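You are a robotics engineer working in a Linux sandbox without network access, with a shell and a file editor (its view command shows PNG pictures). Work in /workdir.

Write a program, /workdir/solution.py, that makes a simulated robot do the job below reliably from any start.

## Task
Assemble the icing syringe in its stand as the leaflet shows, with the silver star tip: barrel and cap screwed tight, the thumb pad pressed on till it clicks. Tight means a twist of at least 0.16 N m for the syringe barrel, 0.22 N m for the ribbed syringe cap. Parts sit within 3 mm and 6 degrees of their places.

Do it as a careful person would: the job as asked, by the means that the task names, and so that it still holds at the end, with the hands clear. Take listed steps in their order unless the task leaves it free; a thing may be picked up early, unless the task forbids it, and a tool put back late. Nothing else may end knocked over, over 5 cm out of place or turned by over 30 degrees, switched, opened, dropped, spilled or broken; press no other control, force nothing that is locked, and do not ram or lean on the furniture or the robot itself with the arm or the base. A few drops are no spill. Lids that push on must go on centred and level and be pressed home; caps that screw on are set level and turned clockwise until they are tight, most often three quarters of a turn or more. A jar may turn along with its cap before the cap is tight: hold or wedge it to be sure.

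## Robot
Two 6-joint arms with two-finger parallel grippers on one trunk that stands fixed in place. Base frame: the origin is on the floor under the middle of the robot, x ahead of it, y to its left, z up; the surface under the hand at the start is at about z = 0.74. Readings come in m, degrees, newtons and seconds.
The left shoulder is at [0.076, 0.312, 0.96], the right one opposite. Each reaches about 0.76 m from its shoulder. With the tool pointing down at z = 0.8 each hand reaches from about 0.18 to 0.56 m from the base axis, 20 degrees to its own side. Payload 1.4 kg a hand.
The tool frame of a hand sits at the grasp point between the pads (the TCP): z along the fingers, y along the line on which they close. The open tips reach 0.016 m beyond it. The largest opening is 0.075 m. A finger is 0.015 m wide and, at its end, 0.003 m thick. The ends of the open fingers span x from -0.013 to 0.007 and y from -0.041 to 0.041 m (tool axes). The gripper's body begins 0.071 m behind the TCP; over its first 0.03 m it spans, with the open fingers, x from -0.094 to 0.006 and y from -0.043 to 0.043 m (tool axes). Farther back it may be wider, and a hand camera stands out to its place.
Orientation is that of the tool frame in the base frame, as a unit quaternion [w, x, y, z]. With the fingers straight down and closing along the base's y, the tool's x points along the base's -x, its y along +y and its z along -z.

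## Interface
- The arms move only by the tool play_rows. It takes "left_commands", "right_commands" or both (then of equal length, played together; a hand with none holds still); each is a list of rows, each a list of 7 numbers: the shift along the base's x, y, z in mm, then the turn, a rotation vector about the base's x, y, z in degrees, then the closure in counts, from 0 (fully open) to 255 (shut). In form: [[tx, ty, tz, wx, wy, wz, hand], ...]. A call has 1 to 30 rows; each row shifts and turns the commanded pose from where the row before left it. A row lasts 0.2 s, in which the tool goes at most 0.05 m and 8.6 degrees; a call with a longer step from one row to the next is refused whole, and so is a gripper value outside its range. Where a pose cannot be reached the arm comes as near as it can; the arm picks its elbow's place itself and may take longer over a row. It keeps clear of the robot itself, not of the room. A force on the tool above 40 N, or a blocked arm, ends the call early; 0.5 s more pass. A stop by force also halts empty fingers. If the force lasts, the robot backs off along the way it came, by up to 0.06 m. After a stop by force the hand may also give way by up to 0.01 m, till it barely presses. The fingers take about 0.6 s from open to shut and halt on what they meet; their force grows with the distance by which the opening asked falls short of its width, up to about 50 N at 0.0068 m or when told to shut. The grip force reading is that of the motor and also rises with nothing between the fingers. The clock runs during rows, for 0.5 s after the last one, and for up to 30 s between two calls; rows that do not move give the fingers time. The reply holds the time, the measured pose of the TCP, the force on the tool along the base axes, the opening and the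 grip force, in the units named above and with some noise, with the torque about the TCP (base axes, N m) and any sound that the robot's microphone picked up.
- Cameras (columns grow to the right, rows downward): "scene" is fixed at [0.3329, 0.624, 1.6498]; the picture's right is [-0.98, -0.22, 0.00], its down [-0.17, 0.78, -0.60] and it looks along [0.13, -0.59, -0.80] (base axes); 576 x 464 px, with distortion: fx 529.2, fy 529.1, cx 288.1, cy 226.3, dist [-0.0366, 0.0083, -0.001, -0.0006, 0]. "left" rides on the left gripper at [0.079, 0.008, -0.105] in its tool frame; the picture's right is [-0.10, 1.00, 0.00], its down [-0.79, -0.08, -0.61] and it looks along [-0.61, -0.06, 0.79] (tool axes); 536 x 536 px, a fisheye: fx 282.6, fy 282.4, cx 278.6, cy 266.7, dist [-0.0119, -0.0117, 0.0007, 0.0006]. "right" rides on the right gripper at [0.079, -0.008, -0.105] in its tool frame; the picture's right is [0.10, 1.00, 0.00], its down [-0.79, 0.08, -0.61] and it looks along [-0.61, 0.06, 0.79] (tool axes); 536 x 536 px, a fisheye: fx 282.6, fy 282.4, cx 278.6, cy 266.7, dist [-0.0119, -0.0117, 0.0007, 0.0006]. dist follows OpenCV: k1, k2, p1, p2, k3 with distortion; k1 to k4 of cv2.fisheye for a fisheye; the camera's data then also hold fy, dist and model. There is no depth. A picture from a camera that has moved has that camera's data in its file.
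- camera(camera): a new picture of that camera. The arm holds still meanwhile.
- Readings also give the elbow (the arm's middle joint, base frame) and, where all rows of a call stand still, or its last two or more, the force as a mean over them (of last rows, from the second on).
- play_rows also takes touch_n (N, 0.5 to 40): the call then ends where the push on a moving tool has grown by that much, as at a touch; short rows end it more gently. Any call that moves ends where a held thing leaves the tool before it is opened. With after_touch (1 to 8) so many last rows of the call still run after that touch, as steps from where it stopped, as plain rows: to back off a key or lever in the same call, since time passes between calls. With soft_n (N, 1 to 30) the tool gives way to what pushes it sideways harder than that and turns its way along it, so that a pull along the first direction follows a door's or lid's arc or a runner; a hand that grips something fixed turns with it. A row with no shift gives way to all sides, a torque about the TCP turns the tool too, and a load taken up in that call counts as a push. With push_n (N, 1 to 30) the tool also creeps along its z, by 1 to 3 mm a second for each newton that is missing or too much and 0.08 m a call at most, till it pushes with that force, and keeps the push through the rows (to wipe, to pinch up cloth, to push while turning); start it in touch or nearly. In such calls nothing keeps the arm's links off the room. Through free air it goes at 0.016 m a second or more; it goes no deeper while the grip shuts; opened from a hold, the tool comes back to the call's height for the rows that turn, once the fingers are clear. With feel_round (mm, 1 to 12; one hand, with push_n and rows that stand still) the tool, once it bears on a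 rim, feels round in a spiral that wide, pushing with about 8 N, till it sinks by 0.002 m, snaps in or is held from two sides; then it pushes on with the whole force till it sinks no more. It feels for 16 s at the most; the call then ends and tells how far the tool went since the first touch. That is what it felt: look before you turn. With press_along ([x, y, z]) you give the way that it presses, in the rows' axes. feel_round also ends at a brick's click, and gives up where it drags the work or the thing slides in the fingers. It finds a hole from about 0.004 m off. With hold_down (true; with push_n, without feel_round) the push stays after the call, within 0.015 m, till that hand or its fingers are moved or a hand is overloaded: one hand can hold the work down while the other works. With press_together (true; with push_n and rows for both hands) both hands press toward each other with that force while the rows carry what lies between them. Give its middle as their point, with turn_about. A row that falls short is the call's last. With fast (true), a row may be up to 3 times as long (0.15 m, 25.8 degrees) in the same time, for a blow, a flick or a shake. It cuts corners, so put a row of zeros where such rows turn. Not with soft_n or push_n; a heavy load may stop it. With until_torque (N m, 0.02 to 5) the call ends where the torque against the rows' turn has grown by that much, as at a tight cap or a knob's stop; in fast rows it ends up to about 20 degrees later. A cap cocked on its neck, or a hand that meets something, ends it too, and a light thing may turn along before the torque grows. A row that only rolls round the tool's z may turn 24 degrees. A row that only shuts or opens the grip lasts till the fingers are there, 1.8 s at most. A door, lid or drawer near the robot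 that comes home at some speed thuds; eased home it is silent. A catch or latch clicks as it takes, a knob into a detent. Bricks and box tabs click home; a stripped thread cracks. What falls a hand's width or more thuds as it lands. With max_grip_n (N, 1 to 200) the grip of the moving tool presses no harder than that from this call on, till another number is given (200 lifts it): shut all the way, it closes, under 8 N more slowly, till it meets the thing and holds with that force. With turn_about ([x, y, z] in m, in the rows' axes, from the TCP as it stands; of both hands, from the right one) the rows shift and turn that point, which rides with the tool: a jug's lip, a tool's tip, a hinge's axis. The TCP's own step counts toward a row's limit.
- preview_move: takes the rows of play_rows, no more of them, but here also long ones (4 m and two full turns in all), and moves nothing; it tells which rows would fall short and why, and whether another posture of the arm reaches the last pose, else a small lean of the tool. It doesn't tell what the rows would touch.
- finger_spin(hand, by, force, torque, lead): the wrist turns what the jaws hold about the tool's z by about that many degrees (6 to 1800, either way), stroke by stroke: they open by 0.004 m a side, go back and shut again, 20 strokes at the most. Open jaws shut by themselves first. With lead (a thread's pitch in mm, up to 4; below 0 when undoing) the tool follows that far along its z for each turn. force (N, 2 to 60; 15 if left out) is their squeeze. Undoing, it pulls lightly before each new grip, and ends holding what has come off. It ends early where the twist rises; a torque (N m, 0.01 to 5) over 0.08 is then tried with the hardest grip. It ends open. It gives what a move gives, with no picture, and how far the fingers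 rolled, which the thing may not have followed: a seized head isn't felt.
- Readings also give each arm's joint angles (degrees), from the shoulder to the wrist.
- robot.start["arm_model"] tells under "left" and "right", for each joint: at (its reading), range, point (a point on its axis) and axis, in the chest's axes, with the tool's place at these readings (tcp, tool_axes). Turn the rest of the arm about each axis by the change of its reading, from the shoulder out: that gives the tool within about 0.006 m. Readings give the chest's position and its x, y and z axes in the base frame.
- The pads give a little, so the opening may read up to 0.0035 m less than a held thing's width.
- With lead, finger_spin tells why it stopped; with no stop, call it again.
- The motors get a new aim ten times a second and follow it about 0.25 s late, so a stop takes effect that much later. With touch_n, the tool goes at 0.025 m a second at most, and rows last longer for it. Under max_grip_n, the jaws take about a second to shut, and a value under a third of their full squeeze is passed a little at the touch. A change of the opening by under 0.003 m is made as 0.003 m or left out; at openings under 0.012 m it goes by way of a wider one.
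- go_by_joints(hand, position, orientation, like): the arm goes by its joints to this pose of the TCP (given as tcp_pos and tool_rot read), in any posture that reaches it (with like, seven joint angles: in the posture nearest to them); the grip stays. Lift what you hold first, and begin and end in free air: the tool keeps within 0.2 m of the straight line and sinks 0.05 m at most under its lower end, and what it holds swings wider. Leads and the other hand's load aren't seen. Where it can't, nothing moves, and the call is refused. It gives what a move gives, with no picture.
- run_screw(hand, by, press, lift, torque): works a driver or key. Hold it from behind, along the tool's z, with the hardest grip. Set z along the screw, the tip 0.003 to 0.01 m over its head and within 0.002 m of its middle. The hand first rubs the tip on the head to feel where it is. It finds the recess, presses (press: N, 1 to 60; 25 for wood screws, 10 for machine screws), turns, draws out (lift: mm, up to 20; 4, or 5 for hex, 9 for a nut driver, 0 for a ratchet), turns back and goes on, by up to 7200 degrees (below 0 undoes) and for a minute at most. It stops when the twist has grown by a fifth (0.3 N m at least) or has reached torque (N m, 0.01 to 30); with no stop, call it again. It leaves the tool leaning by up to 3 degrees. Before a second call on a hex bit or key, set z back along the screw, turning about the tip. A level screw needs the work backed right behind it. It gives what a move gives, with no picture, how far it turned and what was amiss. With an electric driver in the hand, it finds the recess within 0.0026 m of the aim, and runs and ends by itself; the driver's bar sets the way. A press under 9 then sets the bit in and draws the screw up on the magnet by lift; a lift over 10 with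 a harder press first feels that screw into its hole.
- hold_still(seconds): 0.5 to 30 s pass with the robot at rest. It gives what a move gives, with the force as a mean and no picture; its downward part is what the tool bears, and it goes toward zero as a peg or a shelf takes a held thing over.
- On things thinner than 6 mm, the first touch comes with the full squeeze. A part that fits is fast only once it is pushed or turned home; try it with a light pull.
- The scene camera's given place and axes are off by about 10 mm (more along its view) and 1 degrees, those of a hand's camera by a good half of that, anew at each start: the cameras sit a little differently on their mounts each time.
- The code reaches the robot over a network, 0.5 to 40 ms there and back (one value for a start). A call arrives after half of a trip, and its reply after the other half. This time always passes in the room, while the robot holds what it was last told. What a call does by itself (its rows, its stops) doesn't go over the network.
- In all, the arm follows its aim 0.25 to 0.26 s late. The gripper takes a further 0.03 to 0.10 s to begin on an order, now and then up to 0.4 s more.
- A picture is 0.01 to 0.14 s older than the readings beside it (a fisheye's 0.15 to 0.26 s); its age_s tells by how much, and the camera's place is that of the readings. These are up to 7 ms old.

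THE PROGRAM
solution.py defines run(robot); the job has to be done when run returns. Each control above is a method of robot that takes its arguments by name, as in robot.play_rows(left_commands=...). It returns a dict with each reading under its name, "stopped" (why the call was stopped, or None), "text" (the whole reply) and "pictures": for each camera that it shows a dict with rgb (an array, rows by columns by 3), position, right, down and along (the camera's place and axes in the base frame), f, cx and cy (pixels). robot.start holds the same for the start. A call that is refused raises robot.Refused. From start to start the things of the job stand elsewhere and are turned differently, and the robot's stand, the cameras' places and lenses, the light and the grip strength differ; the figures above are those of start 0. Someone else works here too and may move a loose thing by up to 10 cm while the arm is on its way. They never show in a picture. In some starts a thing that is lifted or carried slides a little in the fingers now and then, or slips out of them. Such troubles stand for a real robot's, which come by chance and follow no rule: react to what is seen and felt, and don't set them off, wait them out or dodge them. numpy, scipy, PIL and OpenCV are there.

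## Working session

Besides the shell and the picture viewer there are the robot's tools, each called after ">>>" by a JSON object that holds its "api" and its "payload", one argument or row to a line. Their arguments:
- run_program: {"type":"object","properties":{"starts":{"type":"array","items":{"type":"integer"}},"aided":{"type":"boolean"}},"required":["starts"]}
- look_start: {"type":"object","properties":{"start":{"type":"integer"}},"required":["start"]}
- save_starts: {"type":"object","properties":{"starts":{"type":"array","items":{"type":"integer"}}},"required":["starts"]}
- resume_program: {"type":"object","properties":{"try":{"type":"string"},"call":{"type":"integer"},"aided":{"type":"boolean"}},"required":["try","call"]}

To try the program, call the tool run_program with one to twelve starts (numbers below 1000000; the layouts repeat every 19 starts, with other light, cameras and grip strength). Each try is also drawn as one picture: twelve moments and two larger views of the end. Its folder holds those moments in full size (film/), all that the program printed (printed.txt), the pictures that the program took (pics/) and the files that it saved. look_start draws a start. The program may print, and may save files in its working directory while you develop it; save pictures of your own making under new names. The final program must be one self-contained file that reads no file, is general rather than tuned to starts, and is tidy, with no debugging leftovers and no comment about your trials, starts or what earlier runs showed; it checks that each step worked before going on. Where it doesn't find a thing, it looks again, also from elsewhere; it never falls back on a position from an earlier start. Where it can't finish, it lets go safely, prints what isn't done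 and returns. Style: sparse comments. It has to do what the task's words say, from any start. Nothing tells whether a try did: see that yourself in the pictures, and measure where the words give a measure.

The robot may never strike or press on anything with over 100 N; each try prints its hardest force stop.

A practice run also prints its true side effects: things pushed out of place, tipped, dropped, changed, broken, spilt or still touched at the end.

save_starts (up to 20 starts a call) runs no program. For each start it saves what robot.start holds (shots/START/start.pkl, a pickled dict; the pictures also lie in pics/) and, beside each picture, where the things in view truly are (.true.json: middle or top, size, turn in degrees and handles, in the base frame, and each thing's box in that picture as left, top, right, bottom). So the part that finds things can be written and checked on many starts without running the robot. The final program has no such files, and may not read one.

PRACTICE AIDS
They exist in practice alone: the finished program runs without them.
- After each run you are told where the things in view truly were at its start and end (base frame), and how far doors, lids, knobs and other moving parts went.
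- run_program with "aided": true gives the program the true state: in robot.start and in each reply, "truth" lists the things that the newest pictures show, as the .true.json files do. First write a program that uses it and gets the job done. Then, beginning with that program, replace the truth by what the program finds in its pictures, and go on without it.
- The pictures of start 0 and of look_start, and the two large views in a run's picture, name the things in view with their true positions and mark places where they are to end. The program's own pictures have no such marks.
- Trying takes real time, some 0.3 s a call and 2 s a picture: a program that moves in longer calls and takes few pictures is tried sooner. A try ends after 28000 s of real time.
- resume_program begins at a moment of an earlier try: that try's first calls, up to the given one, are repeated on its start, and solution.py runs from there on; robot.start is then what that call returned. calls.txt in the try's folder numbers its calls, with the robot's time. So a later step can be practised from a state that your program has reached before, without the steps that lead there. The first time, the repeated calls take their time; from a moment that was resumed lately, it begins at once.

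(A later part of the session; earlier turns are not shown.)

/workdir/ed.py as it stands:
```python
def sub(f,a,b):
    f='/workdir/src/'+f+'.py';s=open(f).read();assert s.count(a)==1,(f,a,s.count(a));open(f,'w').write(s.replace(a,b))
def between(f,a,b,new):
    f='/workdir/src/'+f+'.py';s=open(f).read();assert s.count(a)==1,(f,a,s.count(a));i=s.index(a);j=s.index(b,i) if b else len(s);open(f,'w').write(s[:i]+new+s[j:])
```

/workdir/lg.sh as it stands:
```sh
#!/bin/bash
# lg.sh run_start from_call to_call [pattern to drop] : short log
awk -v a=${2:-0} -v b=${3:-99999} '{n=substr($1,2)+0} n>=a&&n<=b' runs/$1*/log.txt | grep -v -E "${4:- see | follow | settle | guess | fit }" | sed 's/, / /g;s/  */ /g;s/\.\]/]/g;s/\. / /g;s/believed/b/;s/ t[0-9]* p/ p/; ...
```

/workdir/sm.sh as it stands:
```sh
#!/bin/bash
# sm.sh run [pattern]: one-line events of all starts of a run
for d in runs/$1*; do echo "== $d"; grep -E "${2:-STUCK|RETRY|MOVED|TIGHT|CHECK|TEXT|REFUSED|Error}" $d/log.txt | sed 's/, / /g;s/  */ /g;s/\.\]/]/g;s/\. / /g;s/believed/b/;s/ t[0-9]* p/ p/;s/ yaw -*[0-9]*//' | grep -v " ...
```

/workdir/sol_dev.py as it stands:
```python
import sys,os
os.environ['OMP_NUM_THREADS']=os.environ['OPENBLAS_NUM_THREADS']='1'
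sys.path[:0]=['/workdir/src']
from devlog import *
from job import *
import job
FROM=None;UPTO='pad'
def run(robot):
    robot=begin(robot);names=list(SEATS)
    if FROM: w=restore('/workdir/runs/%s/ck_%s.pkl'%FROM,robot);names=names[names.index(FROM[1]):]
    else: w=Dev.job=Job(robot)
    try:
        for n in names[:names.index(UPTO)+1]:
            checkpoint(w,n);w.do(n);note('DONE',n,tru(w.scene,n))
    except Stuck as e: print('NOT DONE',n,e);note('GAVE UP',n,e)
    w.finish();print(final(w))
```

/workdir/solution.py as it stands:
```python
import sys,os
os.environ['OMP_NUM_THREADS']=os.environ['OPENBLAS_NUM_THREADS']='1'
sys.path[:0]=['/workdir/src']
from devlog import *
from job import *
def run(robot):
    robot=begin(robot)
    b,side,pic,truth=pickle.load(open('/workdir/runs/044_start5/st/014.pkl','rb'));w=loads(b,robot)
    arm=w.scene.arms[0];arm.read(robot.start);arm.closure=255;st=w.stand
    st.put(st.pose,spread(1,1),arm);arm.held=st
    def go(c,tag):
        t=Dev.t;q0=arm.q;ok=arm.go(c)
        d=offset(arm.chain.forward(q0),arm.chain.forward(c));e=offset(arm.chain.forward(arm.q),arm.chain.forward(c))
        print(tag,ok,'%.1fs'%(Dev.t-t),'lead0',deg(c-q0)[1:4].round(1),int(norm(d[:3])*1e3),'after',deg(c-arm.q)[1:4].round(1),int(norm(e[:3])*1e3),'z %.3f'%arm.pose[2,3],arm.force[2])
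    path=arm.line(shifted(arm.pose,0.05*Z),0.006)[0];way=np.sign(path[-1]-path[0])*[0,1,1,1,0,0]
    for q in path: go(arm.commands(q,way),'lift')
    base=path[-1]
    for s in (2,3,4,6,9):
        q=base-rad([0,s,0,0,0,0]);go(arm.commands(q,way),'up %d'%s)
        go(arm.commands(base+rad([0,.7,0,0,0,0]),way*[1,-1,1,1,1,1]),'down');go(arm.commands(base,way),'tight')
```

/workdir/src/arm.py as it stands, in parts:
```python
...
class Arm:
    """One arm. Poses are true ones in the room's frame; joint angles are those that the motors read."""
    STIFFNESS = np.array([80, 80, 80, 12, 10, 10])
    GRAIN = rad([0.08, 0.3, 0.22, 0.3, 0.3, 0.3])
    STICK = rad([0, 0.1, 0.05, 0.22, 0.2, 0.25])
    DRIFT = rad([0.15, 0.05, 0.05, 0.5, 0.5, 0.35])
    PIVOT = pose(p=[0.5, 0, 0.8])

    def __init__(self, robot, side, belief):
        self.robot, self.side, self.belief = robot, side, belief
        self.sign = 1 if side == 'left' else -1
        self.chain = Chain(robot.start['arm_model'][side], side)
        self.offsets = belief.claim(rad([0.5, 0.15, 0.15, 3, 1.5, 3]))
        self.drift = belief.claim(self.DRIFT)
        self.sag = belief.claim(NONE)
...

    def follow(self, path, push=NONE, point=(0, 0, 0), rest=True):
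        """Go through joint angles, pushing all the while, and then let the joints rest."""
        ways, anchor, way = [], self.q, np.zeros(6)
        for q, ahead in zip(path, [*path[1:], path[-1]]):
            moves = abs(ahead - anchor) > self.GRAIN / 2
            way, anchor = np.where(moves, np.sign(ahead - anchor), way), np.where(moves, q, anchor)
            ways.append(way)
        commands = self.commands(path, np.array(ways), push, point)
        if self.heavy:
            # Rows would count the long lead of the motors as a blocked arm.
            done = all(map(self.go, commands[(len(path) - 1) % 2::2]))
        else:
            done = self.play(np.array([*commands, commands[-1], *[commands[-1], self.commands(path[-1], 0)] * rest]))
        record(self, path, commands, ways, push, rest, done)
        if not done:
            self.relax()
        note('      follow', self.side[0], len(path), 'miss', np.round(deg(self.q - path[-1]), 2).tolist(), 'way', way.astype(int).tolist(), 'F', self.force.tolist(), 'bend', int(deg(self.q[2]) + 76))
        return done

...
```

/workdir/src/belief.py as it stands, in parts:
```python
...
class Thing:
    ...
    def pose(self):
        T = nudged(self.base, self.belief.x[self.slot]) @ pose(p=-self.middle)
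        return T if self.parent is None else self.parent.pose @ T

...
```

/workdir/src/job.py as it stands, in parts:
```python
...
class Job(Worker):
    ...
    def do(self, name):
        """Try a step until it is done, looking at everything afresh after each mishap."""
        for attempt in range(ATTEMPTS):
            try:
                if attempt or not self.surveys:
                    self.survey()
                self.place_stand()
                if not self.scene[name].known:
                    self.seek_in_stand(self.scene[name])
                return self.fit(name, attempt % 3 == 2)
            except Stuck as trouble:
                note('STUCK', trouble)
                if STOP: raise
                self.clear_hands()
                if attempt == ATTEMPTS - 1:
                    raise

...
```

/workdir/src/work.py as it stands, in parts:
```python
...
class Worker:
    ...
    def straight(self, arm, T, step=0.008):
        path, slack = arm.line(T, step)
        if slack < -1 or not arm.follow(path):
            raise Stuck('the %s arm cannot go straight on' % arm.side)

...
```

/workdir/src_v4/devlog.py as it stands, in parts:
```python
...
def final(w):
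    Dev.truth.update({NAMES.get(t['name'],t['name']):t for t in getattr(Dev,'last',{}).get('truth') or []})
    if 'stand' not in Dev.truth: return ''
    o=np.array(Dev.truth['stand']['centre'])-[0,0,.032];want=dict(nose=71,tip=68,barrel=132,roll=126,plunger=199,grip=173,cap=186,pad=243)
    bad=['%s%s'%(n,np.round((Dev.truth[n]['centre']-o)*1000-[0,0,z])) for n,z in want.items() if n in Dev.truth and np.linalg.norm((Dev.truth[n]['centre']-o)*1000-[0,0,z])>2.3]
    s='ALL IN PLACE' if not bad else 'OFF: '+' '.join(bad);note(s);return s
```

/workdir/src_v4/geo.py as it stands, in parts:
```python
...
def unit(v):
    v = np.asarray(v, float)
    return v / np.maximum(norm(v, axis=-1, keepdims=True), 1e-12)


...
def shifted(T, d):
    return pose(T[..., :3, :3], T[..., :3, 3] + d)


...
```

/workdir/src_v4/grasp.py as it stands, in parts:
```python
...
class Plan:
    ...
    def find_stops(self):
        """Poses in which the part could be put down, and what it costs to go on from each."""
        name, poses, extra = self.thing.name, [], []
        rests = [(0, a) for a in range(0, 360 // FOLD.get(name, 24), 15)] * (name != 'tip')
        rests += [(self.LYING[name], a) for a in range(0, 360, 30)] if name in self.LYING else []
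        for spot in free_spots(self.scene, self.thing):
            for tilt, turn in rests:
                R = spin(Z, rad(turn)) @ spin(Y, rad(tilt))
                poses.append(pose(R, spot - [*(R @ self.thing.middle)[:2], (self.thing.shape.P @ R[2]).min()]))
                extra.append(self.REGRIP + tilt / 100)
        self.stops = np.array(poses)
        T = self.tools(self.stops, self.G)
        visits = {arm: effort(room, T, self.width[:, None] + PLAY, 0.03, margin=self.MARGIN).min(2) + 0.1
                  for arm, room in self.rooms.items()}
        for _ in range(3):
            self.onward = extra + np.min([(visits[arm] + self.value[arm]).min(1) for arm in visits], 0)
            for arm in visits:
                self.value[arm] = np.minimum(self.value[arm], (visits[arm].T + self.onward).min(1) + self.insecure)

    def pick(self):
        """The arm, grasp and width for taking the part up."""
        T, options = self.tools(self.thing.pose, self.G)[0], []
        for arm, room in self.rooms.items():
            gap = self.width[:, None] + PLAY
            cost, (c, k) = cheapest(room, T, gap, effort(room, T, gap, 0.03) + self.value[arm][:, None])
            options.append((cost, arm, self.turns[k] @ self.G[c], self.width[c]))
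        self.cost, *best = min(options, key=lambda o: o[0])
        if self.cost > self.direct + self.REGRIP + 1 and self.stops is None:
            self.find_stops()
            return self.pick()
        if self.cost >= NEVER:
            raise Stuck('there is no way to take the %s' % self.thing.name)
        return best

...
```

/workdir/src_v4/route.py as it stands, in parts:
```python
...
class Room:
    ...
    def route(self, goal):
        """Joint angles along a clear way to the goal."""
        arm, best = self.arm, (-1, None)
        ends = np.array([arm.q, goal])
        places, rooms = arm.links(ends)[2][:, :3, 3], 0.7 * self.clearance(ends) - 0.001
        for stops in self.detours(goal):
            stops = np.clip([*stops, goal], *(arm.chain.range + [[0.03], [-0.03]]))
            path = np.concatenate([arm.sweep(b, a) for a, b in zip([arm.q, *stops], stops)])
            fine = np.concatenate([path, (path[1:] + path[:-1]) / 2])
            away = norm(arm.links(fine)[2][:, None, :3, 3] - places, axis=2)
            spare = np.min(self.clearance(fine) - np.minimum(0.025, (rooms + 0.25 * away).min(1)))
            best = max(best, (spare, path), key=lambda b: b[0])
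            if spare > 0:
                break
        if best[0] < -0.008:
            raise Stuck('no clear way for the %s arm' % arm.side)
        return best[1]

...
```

```bash
cd /workdir && cp sol_dev.py solution.py && python - <<'E'
from ed import *
sub('arm','''            # Rows would count the long lead of the motors as a blocked arm.
            done = all(map(self.go, commands[(len(path) - 1) % 2::2]))
''','''            done = self.haul(commands)
''')
sub('arm','''    def follow(self, path''','''    def haul(self, commands):
        """Give motor aims one by one, never leading the shoulder by more than counts as a blocked arm."""
        commands = ((np.repeat(commands, 2, 0)[1:] + np.repeat(commands, 2, 0)[:-1]) / 2)
        while len(commands):
            least = self.q[1] - self.LEAD
            n = max(np.cumprod(commands[:4, 1] > least).sum(), 1)
            command, commands = commands[n - 1], commands[n:]
            command[1] = max(command[1], least)
            if not self.go(command):
                return False
        return True

    def follow(self, path''')
sub('arm',"    PIVOT = pose(","    LEAD = rad(11)\n    PIVOT = pose(")
sub('arm',"commands = ((np.repeat(commands, 2, 0)[1:] + np.repeat(commands, 2, 0)[:-1]) / 2)","twice = np.repeat(commands, 2, 0)\n        commands = (twice[1:] + twice[:-1]) / 2")
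sub('route',"np.minimum(0.025, (rooms + 0.25 * away).min(1)))","np.minimum(0.04 if arm.heavy else 0.025, (rooms + 0.25 * away).min(1)))")
sub('route',"if best[0] < -0.008:","if best[0] < (-0.02 if arm.heavy else -0.008):")
sub('work','''        for _ in range(3):
            self.straight(arm, shifted(arm.pose, 0.03 * Z))
''','''        for inward in (0, 0, 0.02, 0.03, 0.04):
            nearer = inward * unit((arm.chain.base - thing.centre) * [1, 1, 0])
            self.straight(arm, shifted(arm.pose, 0.03 * Z + nearer))
''')
sub('job',"if attempt or not self.surveys:","if not self.surveys or attempt and self.stand.parent not in self.scene.arms:")
sub('grasp','''            options.append((cost, arm, self.turns[k] @ self.G[c], self.width[c]))''','''            strain = 20 * max(norm((self.thing.centre - arm.chain.base)[:2]) - 0.54, 0) * (self.thing.name == 'stand')
            options.append((cost + strain, arm, self.turns[k] @ self.G[c], self.width[c]))''')
E
sed -n '/def pick(self):/,/return best/p' src/grasp.py; sed -i "s/UPTO='pad'/UPTO='nose'/" solution.py
```

```text
    def pick(self):
        """The arm, grasp and width for taking the part up."""
        T, options = self.tools(self.thing.pose, self.G)[0], []
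        for arm, room in self.rooms.items():
            gap = self.width[:, None] + PLAY
            cost, (c, k) = cheapest(room, T, gap, effort(room, T, gap, 0.03) + self.value[arm][:, None])
            strain = 20 * max(norm((self.thing.centre - arm.chain.base)[:2]) - 0.54, 0) * (self.thing.name == 'stand')
            options.append((cost + strain, arm, self.turns[k] @ self.G[c], self.width[c]))
        self.cost, *best = min(options, key=lambda o: o[0])
        if self.cost > self.direct + self.REGRIP + 1 and self.stops is None:
            self.find_stops()
            return self.pick()
        if self.cost >= NEVER:
            raise Stuck('there is no way to take the %s' % self.thing.name)
        return best
```

>>> {"api": "run_program", "payload": {
  "starts": [5,16,11],
  "aided": true
}}

```text
start 5: the program ran to its end; ended at 185 s after 117 calls; force stops 0; side effects: none; picture: runs/046_start5/film.png
truly, at the start (base frame, m): syringe stand middle [0.587, -0.005, 0.782], turned 83.0 degrees; six-sided syringe nose middle [0.522, 0.115, 0.765], turned -90.0 degrees; collared star tip middle [0.476, 0.062, 0.776], turned -38.0 degrees; chilled buttercream roll middle [0.589, 0.328, 0.781], turned 180.0 degrees; syringe plunger middle [0.552, -0.108, 0.792], turned -43.0 degrees; winged finger grip middle [0.459, -0.202, 0.754], turned 128.0 degrees; syringe barrel middle [0.503, 0.381, 0.772], turned -112.0 degrees; ribbed syringe cap middle [0.581, -0.349, 0.758], turned 88.0 degrees; thumb pad middle [0.522, -0.372, 0.76], turned -90.0 degrees; collared plain tip middle [0.522, 0.237, 0.781], turned -90.0 degrees; syringe parts board middle [0.522, 0.0, 0.763], turned -90.0 degrees
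truly, at the end (base frame, m): syringe stand middle [0.276, -0.043, 0.772], turned 120.0 degrees; six-sided syringe nose middle [0.276, -0.043, 0.811], turned 60.0 degrees; collared star tip middle [0.476, 0.062, 0.776], turned -38.0 degrees; chilled buttercream roll middle [0.589, 0.328, 0.781], turned 180.0 degrees; syringe plunger middle [0.552, -0.108, 0.792], turned -43.0 degrees; winged finger grip middle [0.459, -0.202, 0.754], turned 128.0 degrees; syringe barrel middle [0.501, 0.378, 0.772], turned -120.0 degrees; ribbed syringe cap middle [0.581, -0.349, 0.758], turned 88.0 degrees; thumb pad middle [0.522, -0.372, 0.76], turned -90.0 degrees; collared plain tip middle [0.522, 0.237, 0.781], turned -90.0 degrees
OFF: tip[200. 105. -32.] barrel[ 225.  421. -100.] roll[313. 371. -85.] plunger[ 276.  -65. -147.] grip[ 183. -159. -159.] cap[ 305. -306. -168.] pad[ 246. -329. -223.]

start 16: the program ran to its end; ended at 193 s after 121 calls; force stops 0; side effects: none; picture: runs/046_start16/film.png
truly, at the start (base frame, m): syringe stand middle [0.608, -0.046, 0.78], turned -80.0 degrees; six-sided syringe nose middle [0.462, 0.115, 0.765], turned -138.0 degrees; collared star tip middle [0.599, 0.048, 0.766], turned -5.0 degrees; chilled buttercream roll middle [0.46, 0.241, 0.781], turned -129.0 degrees; syringe plunger middle [0.58, 0.144, 0.792], turned -56.0 degrees; winged finger grip middle [0.479, -0.241, 0.754], turned -144.0 degrees; syringe barrel middle [0.581, 0.325, 0.772], turned 5.0 degrees; ribbed syringe cap middle [0.556, -0.353, 0.758], turned -17.0 degrees; thumb pad middle [0.44, -0.339, 0.751], turned -118.0 degrees; collared plain tip middle [0.522, 0.187, 0.781], turned -90.0 degrees; syringe parts board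 middle [0.522, -0.05, 0.763], turned -90.0 degrees
truly, at the end (base frame, m): syringe stand middle [0.29, -0.042, 0.772], turned -30.0 degrees; six-sided syringe nose middle [0.29, -0.043, 0.811], turned 30.0 degrees; collared star tip middle [0.599, 0.048, 0.766], turned -5.0 degrees; chilled buttercream roll middle [0.46, 0.241, 0.781], turned -129.0 degrees; syringe plunger middle [0.58, 0.144, 0.792], turned -56.0 degrees; winged finger grip middle [0.479, -0.241, 0.754], turned -144.0 degrees; syringe barrel middle [0.583, 0.325, 0.772], turned 10.0 degrees; ribbed syringe cap middle [0.556, -0.353, 0.758], turned -17.0 degrees; thumb pad middle [0.44, -0.339, 0.751], turned -118.0 degrees; collared plain tip middle [0.522, 0.187, 0.781], turned -90.0 degrees
OFF: tip[309.  90. -42.] barrel[ 293.  367. -100.] roll[170. 283. -85.] plunger[ 290.  186. -147.] grip[ 189. -199. -159.] cap[ 266. -311. -168.] pad[ 150. -297. -232.]

start 11: the program ran to its end; ended at 171 s after 111 calls; force stops 0; side effects: none; picture: runs/046_start11/film.png
truly, at the start (base frame, m): syringe stand middle [0.568, -0.007, 0.782], turned -178.0 degrees; six-sided syringe nose middle [0.485, 0.115, 0.765], turned 32.0 degrees; collared star tip middle [0.489, 0.185, 0.776], turned 22.0 degrees; chilled buttercream roll middle [0.543, 0.422, 0.771], turned 102.0 degrees; syringe plunger middle [0.582, -0.178, 0.792], turned 106.0 degrees; winged finger grip middle [0.437, -0.218, 0.751], turned -105.0 degrees; syringe barrel middle [0.581, 0.353, 0.772], turned -144.0 degrees; ribbed syringe cap middle [0.558, -0.315, 0.758], turned -45.0 degrees; thumb pad middle [0.52, -0.198, 0.76], turned -115.0 degrees; collared plain tip middle [0.522, 0.237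, 0.781], turned -90.0 degrees
truly, at the end (base frame, m): syringe stand middle [0.278, -0.046, 0.772], turned -137.0 degrees; six-sided syringe nose middle [0.278, -0.046, 0.811], turned 164.0 degrees; collared star tip middle [0.489, 0.185, 0.776], turned 22.0 degrees; chilled buttercream roll middle [0.543, 0.422, 0.771], turned 102.0 degrees; syringe plunger middle [0.582, -0.178, 0.792], turned 106.0 degrees; winged finger grip middle [0.437, -0.218, 0.751], turned -105.0 degrees; syringe barrel middle [0.579, 0.352, 0.772], turned -142.0 degrees; ribbed syringe cap middle [0.558, -0.315, 0.758], turned -45.0 degrees; thumb pad middle [0.52, -0.198, 0.76], turned -115.0 degrees; collared plain tip middle [0.522, 0.237, 0.781], turned -90.0 degrees
OFF: tip[211. 231. -32.] barrel[ 301.  398. -100.] roll[265. 468. -95.] plunger[ 304. -132. -147.] grip[ 159. -172. -162.] cap[ 280. -269. -168.] pad[ 242. -152. -223.]
```

```bash
cd /workdir && N=8 ./sm.sh 046 "STUCK|RETRY|MOVED|TEXT|in hand|pick " 125 | head -30; cp sol_dev.py solution.py; python - <<'E'
from ed import *
sub('devlog',"s='ALL IN PLACE' if not bad else 'OFF: '+' '.join(bad)","s='ALL IN PLACE' if not bad else 'OFF: '+' '.join(bad[:2])")
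E
```

```text
== runs/046_start11
c22 p11 pick stand right 2.09 beta 36 [-0.0051 -0.0029 0.0621]
c33 p15 in hand [-0.3 -0.0 -0.4 | -0.1 -0.6 -0.2] gap 0.0638 up 0.01462
c36 p16 in hand [-0.3 -0.0 -0.4 | -0.1 -0.5 -0.2] gap 0.0638 up 0.04245
c69 p19 pick nose left 1.261 beta 0 [0 0 0.0383]
c84 p23 in hand [1.4 0.0 0.8 | -0.2 0.2 -0.2] gap 0.0315 up 0.02974
c111 t171 p27  OFF: tip[211. 231. -32.] barrel[ 301.  398. -
== runs/046_start16
c22 p11 pick stand right 2.599 beta 48 [-0.0022 0.0006 0.0605]
c41 p15 in hand [-1.9 -0.0 0.4 | 0.0 -1.7 -0.3] gap 0.0617 up 0.006887
c44 p16 in hand [-2.0 -0.0 0.5 | -0.1 -1.7 -0.3] gap 0.0617 up 0.02964
c79 p19 pick nose left 1.221 beta 0 [0 0 0.0383]
c93 p23 in hand [0.1 0.3 1.6 | -1.0 -0.5 -0.8] gap 0.0319 up 0.02732
c121 t193 p27  OFF: tip[309.  90. -42.] barrel[ 293.  367. -
== runs/046_start5
c22 p11 pick stand right 2.582 beta 36 [-0.0057 -0.0015 0.0621]
c37 p15 in hand [-0.9 0.3 -0.2 | -0.2 -0.3 -0.3] gap 0.0617 up 0.01667
c40 p16 in hand [-1.0 0.3 -0.1 | -0.2 -0.3 -0.3] gap 0.0617 up 0.04174
c83 p19 pick nose left 1.443 beta 0 [0 0 0.0383]
c97 p23 in hand [-0.1 0.1 0.5 | -0.4 -0.6 1.0] gap 0.0317 up 0.0272
c117 t185 p27  OFF: tip[200. 105. -32.] barrel[ 225.  421. -
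```

>>> {"api": "run_program", "payload": {
  "starts": [0,6,8,11,12,13,17,18],
  "aided": true
}}

```text
start 0: the program ran to its end; ended at 921 s after 526 calls; force stops 0; side effects: none; picture: runs/047_start0/film.png
truly, at the start (base frame, m): syringe stand middle [0.522, 0.05, 0.782], turned -90.0 degrees; six-sided syringe nose middle [0.465, 0.177, 0.765], turned 93.0 degrees; collared star tip middle [0.477, 0.259, 0.776], turned -77.0 degrees; chilled buttercream roll middle [0.458, 0.329, 0.781], turned 102.0 degrees; syringe plunger middle [0.573, -0.052, 0.792], turned 80.0 degrees; winged finger grip middle [0.579, -0.148, 0.754], turned -88.0 degrees; syringe barrel middle [0.555, 0.341, 0.772], turned 132.0 degrees; ribbed syringe cap middle [0.494, -0.171, 0.758], turned -167.0 degrees; thumb pad middle [0.632, -0.308, 0.75], turned 34.0 degrees; collared plain tip middle [0.522, 0.287, 0.781], turned -90.0 degrees
truly, at the end (base frame, m): syringe stand middle [0.271, -0.036, 0.772], turned -121.0 degrees; six-sided syringe nose middle [0.271, -0.036, 0.811], turned -122.0 degrees; collared star tip middle [0.271, -0.035, 0.808], turned -162.0 degrees; chilled buttercream roll middle [0.271, -0.036, 0.866], turned 57.0 degrees; syringe plunger middle [0.271, -0.035, 0.939], turned 97.0 degrees; winged finger grip middle [0.271, -0.036, 0.913], turned 178.0 degrees; syringe barrel middle [0.271, -0.036, 0.872], turned -174.0 degrees; ribbed syringe cap middle [0.271, -0.036, 0.926], turned -129.0 degrees; thumb pad middle [0.271, -0.035, 0.983], turned 48.0 degrees; collared plain tip middle [0.522, 0.287, 0.781], turned -90.0 degrees
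ALL IN PLACE

start 6: the program ran to its end; ended at 1192 s after 687 calls; force stops 0; side effects: none; picture: runs/047_start6/film.png
truly, at the start (base frame, m): syringe stand middle [0.524, -0.106, 0.782], turned 89.0 degrees; six-sided syringe nose middle [0.484, 0.183, 0.76], turned -179.0 degrees; collared star tip middle [0.511, 0.097, 0.776], turned 53.0 degrees; chilled buttercream roll middle [0.55, 0.274, 0.781], turned -130.0 degrees; syringe plunger middle [0.638, -0.204, 0.792], turned -35.0 degrees; winged finger grip middle [0.496, -0.291, 0.753], turned -79.0 degrees; syringe barrel middle [0.629, 0.321, 0.769], turned 142.0 degrees; ribbed syringe cap middle [0.572, -0.4, 0.758], turned -90.0 degrees; thumb pad middle [0.608, -0.541, 0.75], turned -35.0 degrees
truly, at the end (base frame, m): syringe stand middle [0.313, -0.074, 0.772], turned 105.0 degrees; six-sided syringe nose middle [0.313, -0.074, 0.811], turned -135.0 degrees; collared star tip middle [0.313, -0.074, 0.808], turned 9.0 degrees; chilled buttercream roll middle [0.314, -0.073, 0.866], turned 176.0 degrees; syringe plunger middle [0.313, -0.073, 0.939], turned -5.0 degrees; winged finger grip middle [0.313, -0.073, 0.913], turned -13.0 degrees; syringe barrel middle [0.313, -0.074, 0.872], turned 128.0 degrees; ribbed syringe cap middle [0.313, -0.074, 0.926], turned -36.0 degrees; thumb pad middle [0.313, -0.073, 0.983], turned -42.0 degrees
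ALL IN PLACE

start 8: the program ran to its end; ended at 1057 s after 583 calls; force stops 0; side effects: none; picture: runs/047_start8/film.png
truly, at the start (base frame, m): syringe stand middle [0.522, 0.0, 0.782], turned -90.0 degrees; six-sided syringe nose middle [0.577, 0.14, 0.765], turned -59.0 degrees; collared star tip middle [0.47, 0.109, 0.776], turned 100.0 degrees; chilled buttercream roll middle [0.549, 0.349, 0.781], turned 118.0 degrees; syringe plunger middle [0.564, -0.11, 0.792], turned -69.0 degrees; winged finger grip middle [0.473, -0.185, 0.754], turned -12.0 degrees; syringe barrel middle [0.47, 0.297, 0.772], turned -34.0 degrees; ribbed syringe cap middle [0.59, -0.375, 0.758], turned -113.0 degrees; thumb pad middle [0.477, -0.115, 0.76], turned -25.0 degrees; syringe parts board middle [0.522, 0.0, 0.763], turned -90.0 degrees; collared plain tip middle [0.522, 0.237, 0.781], turned -90.0 degrees
truly, at the end (base frame, m): syringe stand middle [0.285, -0.04, 0.772], turned -136.0 degrees; six-sided syringe nose middle [0.285, -0.04, 0.811], turned -136.0 degrees; collared star tip middle [0.285, -0.04, 0.808], turned 92.0 degrees; chilled buttercream roll middle [0.285, -0.041, 0.866], turned 36.0 degrees; syringe plunger middle [0.285, -0.04, 0.939], turned -46.0 degrees; winged finger grip middle [0.285, -0.04, 0.913], turned 179.0 degrees; syringe barrel middle [0.285, -0.04, 0.872], turned 125.0 degrees; ribbed syringe cap middle [0.285, -0.04, 0.926], turned -119.0 degrees; thumb pad middle [0.285, -0.04, 0.983], turned 80.0 degrees; collared plain tip middle [0.522, 0.237, 0.78], turned -90.0 degrees
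ALL IN PLACE

start 11: the program ran to its end; ended at 887 s after 510 calls; force stops 0; side effects: none; picture: runs/047_start11/film.png
truly, at the start (base frame, m): syringe stand middle [0.568, -0.007, 0.782], turned -178.0 degrees; six-sided syringe nose middle [0.485, 0.115, 0.765], turned 32.0 degrees; collared star tip middle [0.489, 0.185, 0.776], turned 22.0 degrees; chilled buttercream roll middle [0.543, 0.422, 0.771], turned 102.0 degrees; syringe plunger middle [0.582, -0.178, 0.792], turned 106.0 degrees; winged finger grip middle [0.437, -0.218, 0.751], turned -105.0 degrees; syringe barrel middle [0.581, 0.353, 0.772], turned -144.0 degrees; ribbed syringe cap middle [0.558, -0.315, 0.758], turned -45.0 degrees; thumb pad middle [0.52, -0.198, 0.76], turned -115.0 degrees; collared plain tip middle [0.522, 0.237, 0.781], turned -90.0 degrees
truly, at the end (base frame, m): syringe stand middle [0.274, -0.045, 0.772], turned -137.0 degrees; six-sided syringe nose middle [0.274, -0.045, 0.811], turned 161.0 degrees; collared star tip middle [0.274, -0.045, 0.808], turned -26.0 degrees; chilled buttercream roll middle [0.274, -0.046, 0.866], turned 43.0 degrees; syringe plunger middle [0.274, -0.045, 0.939], turned 134.0 degrees; winged finger grip middle [0.274, -0.045, 0.913], turned -59.0 degrees; syringe barrel middle [0.274, -0.045, 0.872], turned -38.0 degrees; ribbed syringe cap middle [0.274, -0.045, 0.926], turned -176.0 degrees; thumb pad middle [0.274, -0.044, 0.983], turned -11.0 degrees; collared plain tip middle [0.522, 0.237, 0.781], turned -90.0 degrees
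ALL IN PLACE

start 12: the program ran to its end; ended at 1073 s after 605 calls; force stops 0; side effects: none; picture: runs/047_start12/film.png
truly, at the start (base frame, m): syringe stand middle [0.504, -0.154, 0.782], turned 101.0 degrees; six-sided syringe nose middle [0.557, -0.043, 0.765], turned -77.0 degrees; collared star tip middle [0.619, 0.094, 0.749], turned 89.0 degrees; chilled buttercream roll middle [0.543, 0.235, 0.781], turned 118.0 degrees; syringe plunger middle [0.637, -0.417, 0.751], turned 97.0 degrees; winged finger grip middle [0.522, -0.303, 0.754], turned -30.0 degrees; syringe barrel middle [0.469, 0.21, 0.772], turned -97.0 degrees; ribbed syringe cap middle [0.522, -0.4, 0.758], turned -90.0 degrees; thumb pad middle [0.435, -0.405, 0.75], turned 54.0 degrees; collared plain tip middle [0.522, 0.137, 0.781], turned -90.0 degrees
truly, at the end (base frame, m): syringe stand middle [0.278, -0.05, 0.772], turned 134.0 degrees; six-sided syringe nose middle [0.278, -0.05, 0.811], turned -107.0 degrees; collared star tip middle [0.278, -0.05, 0.808], turned 46.0 degrees; chilled buttercream roll middle [0.279, -0.05, 0.866], turned 97.0 degrees; syringe plunger middle [0.278, -0.05, 0.939], turned 108.0 degrees; winged finger grip middle [0.277, -0.05, 0.913], turned 89.0 degrees; syringe barrel middle [0.278, -0.05, 0.872], turned -38.0 degrees; ribbed syringe cap middle [0.278, -0.05, 0.926], turned -39.0 degrees; thumb pad middle [0.278, -0.05, 0.983], turned 173.0 degrees; collared plain tip middle [0.522, 0.137, 0.78], turned -90.0 degrees
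ALL IN PLACE

start 13: the program ran to its end; ended at 1243 s after 684 calls; force stops 0; side effects: none; picture: runs/047_start13/film.png
truly, at the start (base frame, m): syringe stand middle [0.502, 0.077, 0.782], turned 85.0 degrees; six-sided syringe nose middle [0.591, 0.27, 0.765], turned -168.0 degrees; collared star tip middle [0.619, 0.197, 0.749], turned -128.0 degrees; chilled buttercream roll middle [0.466, 0.479, 0.781], turned -60.0 degrees; syringe plunger middle [0.379, 0.275, 0.751], turned 79.0 degrees; winged finger grip middle [0.45, -0.058, 0.754], turned -86.0 degrees; syringe barrel middle [0.55, 0.456, 0.772], turned 139.0 degrees; ribbed syringe cap middle [0.534, -0.236, 0.758], turned -22.0 degrees; thumb pad middle [0.545, -0.314, 0.751], turned -28.0 degrees; collared plain tip middle [0.522, 0.337, 0.781], turned -90.0 degrees; syringe parts board middle [0.522, 0.1, 0.763], turned -90.0 degrees
truly, at the end (base frame, m): syringe stand middle [0.281, -0.039, 0.772], turned 45.0 degrees; six-sided syringe nose middle [0.281, -0.039, 0.811], turned 104.0 degrees; collared star tip middle [0.281, -0.039, 0.808], turned 85.0 degrees; chilled buttercream roll middle [0.281, -0.04, 0.866], turned -127.0 degrees; syringe plunger middle [0.281, -0.04, 0.939], turned -159.0 degrees; winged finger grip middle [0.281, -0.04, 0.913], turned 165.0 degrees; syringe barrel middle [0.281, -0.039, 0.872], turned 140.0 degrees; ribbed syringe cap middle [0.281, -0.039, 0.926], turned 1.0 degrees; thumb pad middle [0.281, -0.04, 0.983], turned 34.0 degrees; collared plain tip middle [0.522, 0.337, 0.781], turned -90.0 degrees
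ALL IN PLACE

start 17: the program ran to its end; ended at 884 s after 451 calls; force stops 0; side effects: none; picture: runs/047_start17/film.png
truly, at the start (base frame, m): syringe stand middle [0.559, 0.056, 0.78], turned -47.0 degrees; six-sided syringe nose middle [0.408, 0.12, 0.765], turned -11.0 degrees; collared star tip middle [0.392, 0.271, 0.766], turned -6.0 degrees; chilled buttercream roll middle [0.588, 0.312, 0.756], turned -90.0 degrees; syringe plunger middle [0.502, -0.193, 0.792], turned -31.0 degrees; winged finger grip middle [0.403, -0.227, 0.754], turned 103.0 degrees; syringe barrel middle [0.461, 0.378, 0.768], turned 129.0 degrees; ribbed syringe cap middle [0.539, -0.26, 0.758], turned 160.0 degrees; thumb pad middle [0.499, -0.42, 0.76], turned 73.0 degrees; collared plain tip middle [0.472, 0.187, 0.781], turned -90.0 degrees; syringe parts board middle [0.472, -0.05, 0.763], turned -90.0 degrees
truly, at the end (base frame, m): syringe stand middle [0.275, -0.031, 0.772], turned -91.0 degrees; six-sided syringe nose middle [0.274, -0.031, 0.811], turned 89.0 degrees; collared star tip middle [0.274, -0.031, 0.808], turned -42.0 degrees; chilled buttercream roll middle [0.297, 0.43, 0.756], turned -75.0 degrees; syringe plunger middle [0.502, -0.193, 0.792], turned -31.0 degrees; winged finger grip middle [0.403, -0.227, 0.754], turned 103.0 degrees; syringe barrel middle [0.274, -0.031, 0.872], turned 37.0 degrees; ribbed syringe cap middle [0.539, -0.26, 0.758], turned 160.0 degrees; thumb pad middle [0.499, -0.42, 0.76], turned 73.0 degrees; collared plain tip middle [0.472, 0.187, 0.78], turned -90.0 degrees
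NOT DONE roll there is nowhere to take the roll
OFF: roll[  22.  461. -110.] plunger[ 227. -162. -147.]

start 18: the program ran to its end; ended at 1034 s after 647 calls; force stops 0; side effects: none; picture: runs/047_start18/film.png
truly, at the start (base frame, m): syringe stand middle [0.522, -0.1, 0.782], turned -90.0 degrees; six-sided syringe nose middle [0.587, 0.155, 0.765], turned -6.0 degrees; collared star tip middle [0.44, 0.271, 0.766], turned 25.0 degrees; chilled buttercream roll middle [0.542, 0.275, 0.781], turned 146.0 degrees; syringe plunger middle [0.554, -0.208, 0.792], turned -110.0 degrees; winged finger grip middle [0.487, -0.259, 0.754], turned -81.0 degrees; syringe barrel middle [0.507, 0.199, 0.772], turned -169.0 degrees; ribbed syringe cap middle [0.486, -0.373, 0.758], turned -112.0 degrees; thumb pad middle [0.59, -0.478, 0.76], turned -127.0 degrees; collared plain tip middle [0.522, 0.137, 0.781], turned -90.0 degrees; syringe parts board middle [0.522, -0.1, 0.763], turned -90.0 degrees
truly, at the end (base frame, m): syringe stand middle [0.268, -0.043, 0.772], turned -45.0 degrees; six-sided syringe nose middle [0.267, -0.044, 0.811], turned -46.0 degrees; collared star tip middle [0.267, -0.044, 0.808], turned -40.0 degrees; chilled buttercream roll middle [0.268, -0.044, 0.866], turned 97.0 degrees; syringe plunger middle [0.267, -0.044, 0.939], turned -75.0 degrees; winged finger grip middle [0.267, -0.043, 0.913], turned 165.0 degrees; syringe barrel middle [0.267, -0.044, 0.872], turned 127.0 degrees; ribbed syringe cap middle [0.267, -0.044, 0.926], turned -44.0 degrees; thumb pad middle [0.267, -0.044, 0.983], turned -6.0 degrees; collared plain tip middle [0.522, 0.137, 0.78], turned -90.0 degrees
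ALL IN PLACE
```

```bash
cd /workdir; N=12 ./sm.sh 047 "STUCK|RETRY|MOVED|TEXT|wriggled" 110 | grep -v snap; N=50 W=150 ./lg.sh 047_start17 250 460 "follow|settle|fit | see |guess|watch|found|rivals|turned|^c[0-9]* t[0-9]* p[0-9]*  [a-z]* [0-9]* \[" | tail -32
```

```text
== runs/047_start0
c346 p78 wriggled [-1.9 -0.3 -5.5 | -0.6 1.2 -1.3] grip true [ -2 0 175] tilt 1 b [-2.0 -0.8 174.0]
c375 p87 wriggled [-1.4 -1.4 -1.3 | -0.3 0.6 -0.5] cap true [ -1 0 204] tilt 2 b [-0.8 -1.4 205.4]
c526 t921 p113  ALL IN PLACE
== runs/047_start11
c510 t887 p105  ALL IN PLACE
== runs/047_start12
c86 p25 wriggled [-0.7 -1.0 7.1 | -0.7 -0.6 -1.6] nose true [ 0 0 76] tilt 1 b [-0.9 -0.8 78.3]
c86 p25 RETRY nose [-0.7 -1.0 7.4 | -0.7 -0.6 -1.6]
c285 p65 STUCK the roll is not where it was
c605 t1073 p130  ALL IN PLACE
== runs/047_start13
c69 p21 STUCK the fingers did not get hold of the nose
c105 p32 STUCK the fingers did not get hold of the nose
c411 p99 STUCK the left arm cannot go straight on
c449 p112 wriggled [-7.5 5.0 -5.1 | 2.1 0.0 -2.8] plunger true [ 2 4 218] tilt 1 b [-5.5 6.9 216.5]
c465 p116 STUCK the grip is not where it was
c514 p131 wriggled [0.6 -1.0 0.5 | -0.6 0.3 -1.3] grip true [ 0 -1 188] tilt 1 b [0.2 -0.8 186.7]
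c684 t1243 p158  ALL IN PLACE
== runs/047_start17
c300 p62 wriggled [7.3 33.9 15.3 | 27.7 -14.7 -2.1] roll true [ 4 11 208] tilt 135 b [-0.4 19.4 215.2]
c300 p62 RETRY roll [7.3 33.8 28.8 | 27.7 -14.7 -2.1]
c302 p63 STUCK the roll does not go in
c326 p71 STUCK there is nowhere to take the roll
c354 p81 STUCK there is nowhere to take the roll
c382 p91 STUCK there is nowhere to take the roll
c406 p99 STUCK there is nowhere to take the roll
c434 p109 STUCK there is nowhere to take the roll
c451 t884 p112  OFF: roll[  22.  461. -110.] plunger[ 227. -
== runs/047_start18
c521 p102 wriggled [1.2 1.9 5.6 | 0.3 -0.5 -0.6] pad true [ -1 5 251] tilt 2 b [0.7 2.3 253.2]
c521 p102 RETRY pad [1.2 1.9 8.2 | 0.3 -0.5 -0.6]
c542 p105 wriggled [2.2 1.8 5.6 | 0.4 -0.1 -0.9] pad true [ 0 5 251] tilt 1 b [1.6 2.3 253.1]
c542 p105 RETRY pad [2.2 1.8 8.2 | 0.4 -0.1 -0.9]
c555 p108 wriggled [1.6 1.2 5.4 | 0.2 -0.5 -0.9] pad true [ -1 4 251] tilt 1 b [0.9 1.8 253.0]
c555 p108 RETRY pad [1.6 1.2 8.1 | 0.2 -0.5 -0.9]
c576 p111 wriggled [2.3 1.4 5.6 | -0.1 -0.4 -0.8] pad true [ 0 5 251] tilt 1 b [1.7 2.0 252.9]
c576 p111 RETRY pad [2.3 1.4 8.0 | -0.1 -0.4 -0.8]
c585 p114 wriggled [2.2 1.8 5.4 | 0.5 -0.4 -0.9] pad true [ 0 5 251] tilt 2 b [1.5 2.3 252.9]
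c585 p114 RETRY pad [2.2 1.8 8.0 | 0.5 -0.4 -0.9]
c602 p117 wriggled [2.3 1.7 5.4 | 0.7 -0.2 -0.8] pad true [ 0 5 251] tilt 1 b [1.7 2.3 253.0]
c602 p117 RETRY pad [2.3 1.7 8.1 | 0.7 -0.2 -0.8]
c647 t1034 p126  ALL IN PLACE
== runs/047_start6
c523 p108 TEXT play_rows stopped in row 21 (right hand): the held thing left the tool; the commanded pose is n
c524 p108 STUCK the right arm was stopped on its way
c556 p118 MOVED [-1.1 -0.3 -6.2 | 12.7 -15.0 -0.3]
c583 p125 TEXT play_rows stopped in row 11 (right hand): the held thing left the tool; the commanded pose is n
c584 p125 STUCK the right arm was stopped on its way
c665 p151 wriggled [0.3 -1.4 -0.5 | -1.0 1.1 -1.6] pad true [ 0 2 245] tilt 1 b [0.6 -1.3 245.1]
c687 t1192 p154  ALL IN PLACE
== runs/047_start8
c362 p90 STUCK the cap is not where it was
c582 t1057 p132  ALL IN PLACE
c253 p54 regrip [-0.0 -0.2 -0.1 | 0.1 -0.2 -0.5] barrel true [ 0 0 133] tilt 0 b [-0.2 0.1 133.0]
c267 p54 TIGHT barrel 3.03 0.62 0.08
c269 p55 CHECK barrel 0.5743 479.1 0 [-0.1 -0.0 0.5 | -0.1 0.0 -0.0] barrel true [ 0 0 132] tilt 0 b [-0.3 0.1 132.5]
c269 p55 DONE barrel barrel true [ 0 0 132] tilt 0 b [-0.2 0.0 132.0]
c269 p55 === checkpoint roll
c269 p55 pick roll left 3.107 beta 108 [-0.0095 0 0.0029]
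c279 p58 gap 0.0271 0.032 11.6
c281 p59 in hand [0.2 0.0 0.3 | 0.1 0.2 -0.2] gap 0.0258 up 0.02864
c281 p59 place True 2.355
c295 p61 above [0.7 -0.3 3.0 | 0.1 -0.7 -0.1] roll true [ 2 0 218] tilt 170 b [0.5 -0.7 220.0]
c296 p61 landed [-0.1 -0.2 -2.5 | 0.4 0.4 -0.1] roll true [ 3 3 214] tilt 162 b [0.2 -0.8 214.5]
c297 p61 lowered 0.1785 [-0.1 -0.9 2.0 | -0.7 0.5 0.1] 0.5 roll true [ 3 4 211] tilt 156 b [0.3 -0.8 211.5]
c298 p61 lowered 0.1735 [-1.4 -2.0 4.3 | -0.8 -0.1 -0.3] 4.1 roll true [ 4 5 209] tilt 154 b [-1.4 -2.0 208.8]
c300 p62 wriggled [7.3 33.9 15.3 | 27.7 -14.7 -2.1] roll true [ 4 11 208] tilt 135 b [-0.4 19.4 215.2]
c300 p62 RETRY roll [7.3 33.8 28.8 | 27.7 -14.7 -2.1]
c302 p63 STUCK the roll does not go in
c326 p71 STUCK there is nowhere to take the roll
c354 p81 STUCK there is nowhere to take the roll
c382 p91 STUCK there is nowhere to take the roll
c406 p99 STUCK there is nowhere to take the roll
c434 p109 STUCK there is nowhere to take the roll
c440 p109 GAVE UP roll there is nowhere to take the roll
c445 p111 down [-0.5 -1.4 0.9 | -0.5 0.3 0.0]
c449 p112 left [3.7 -1.9 -4.1 | -1.6 4.4 -1.7]
c451 p112 OFF: roll[ 22 461 -110] plunger[ 227 -162 -147]
```

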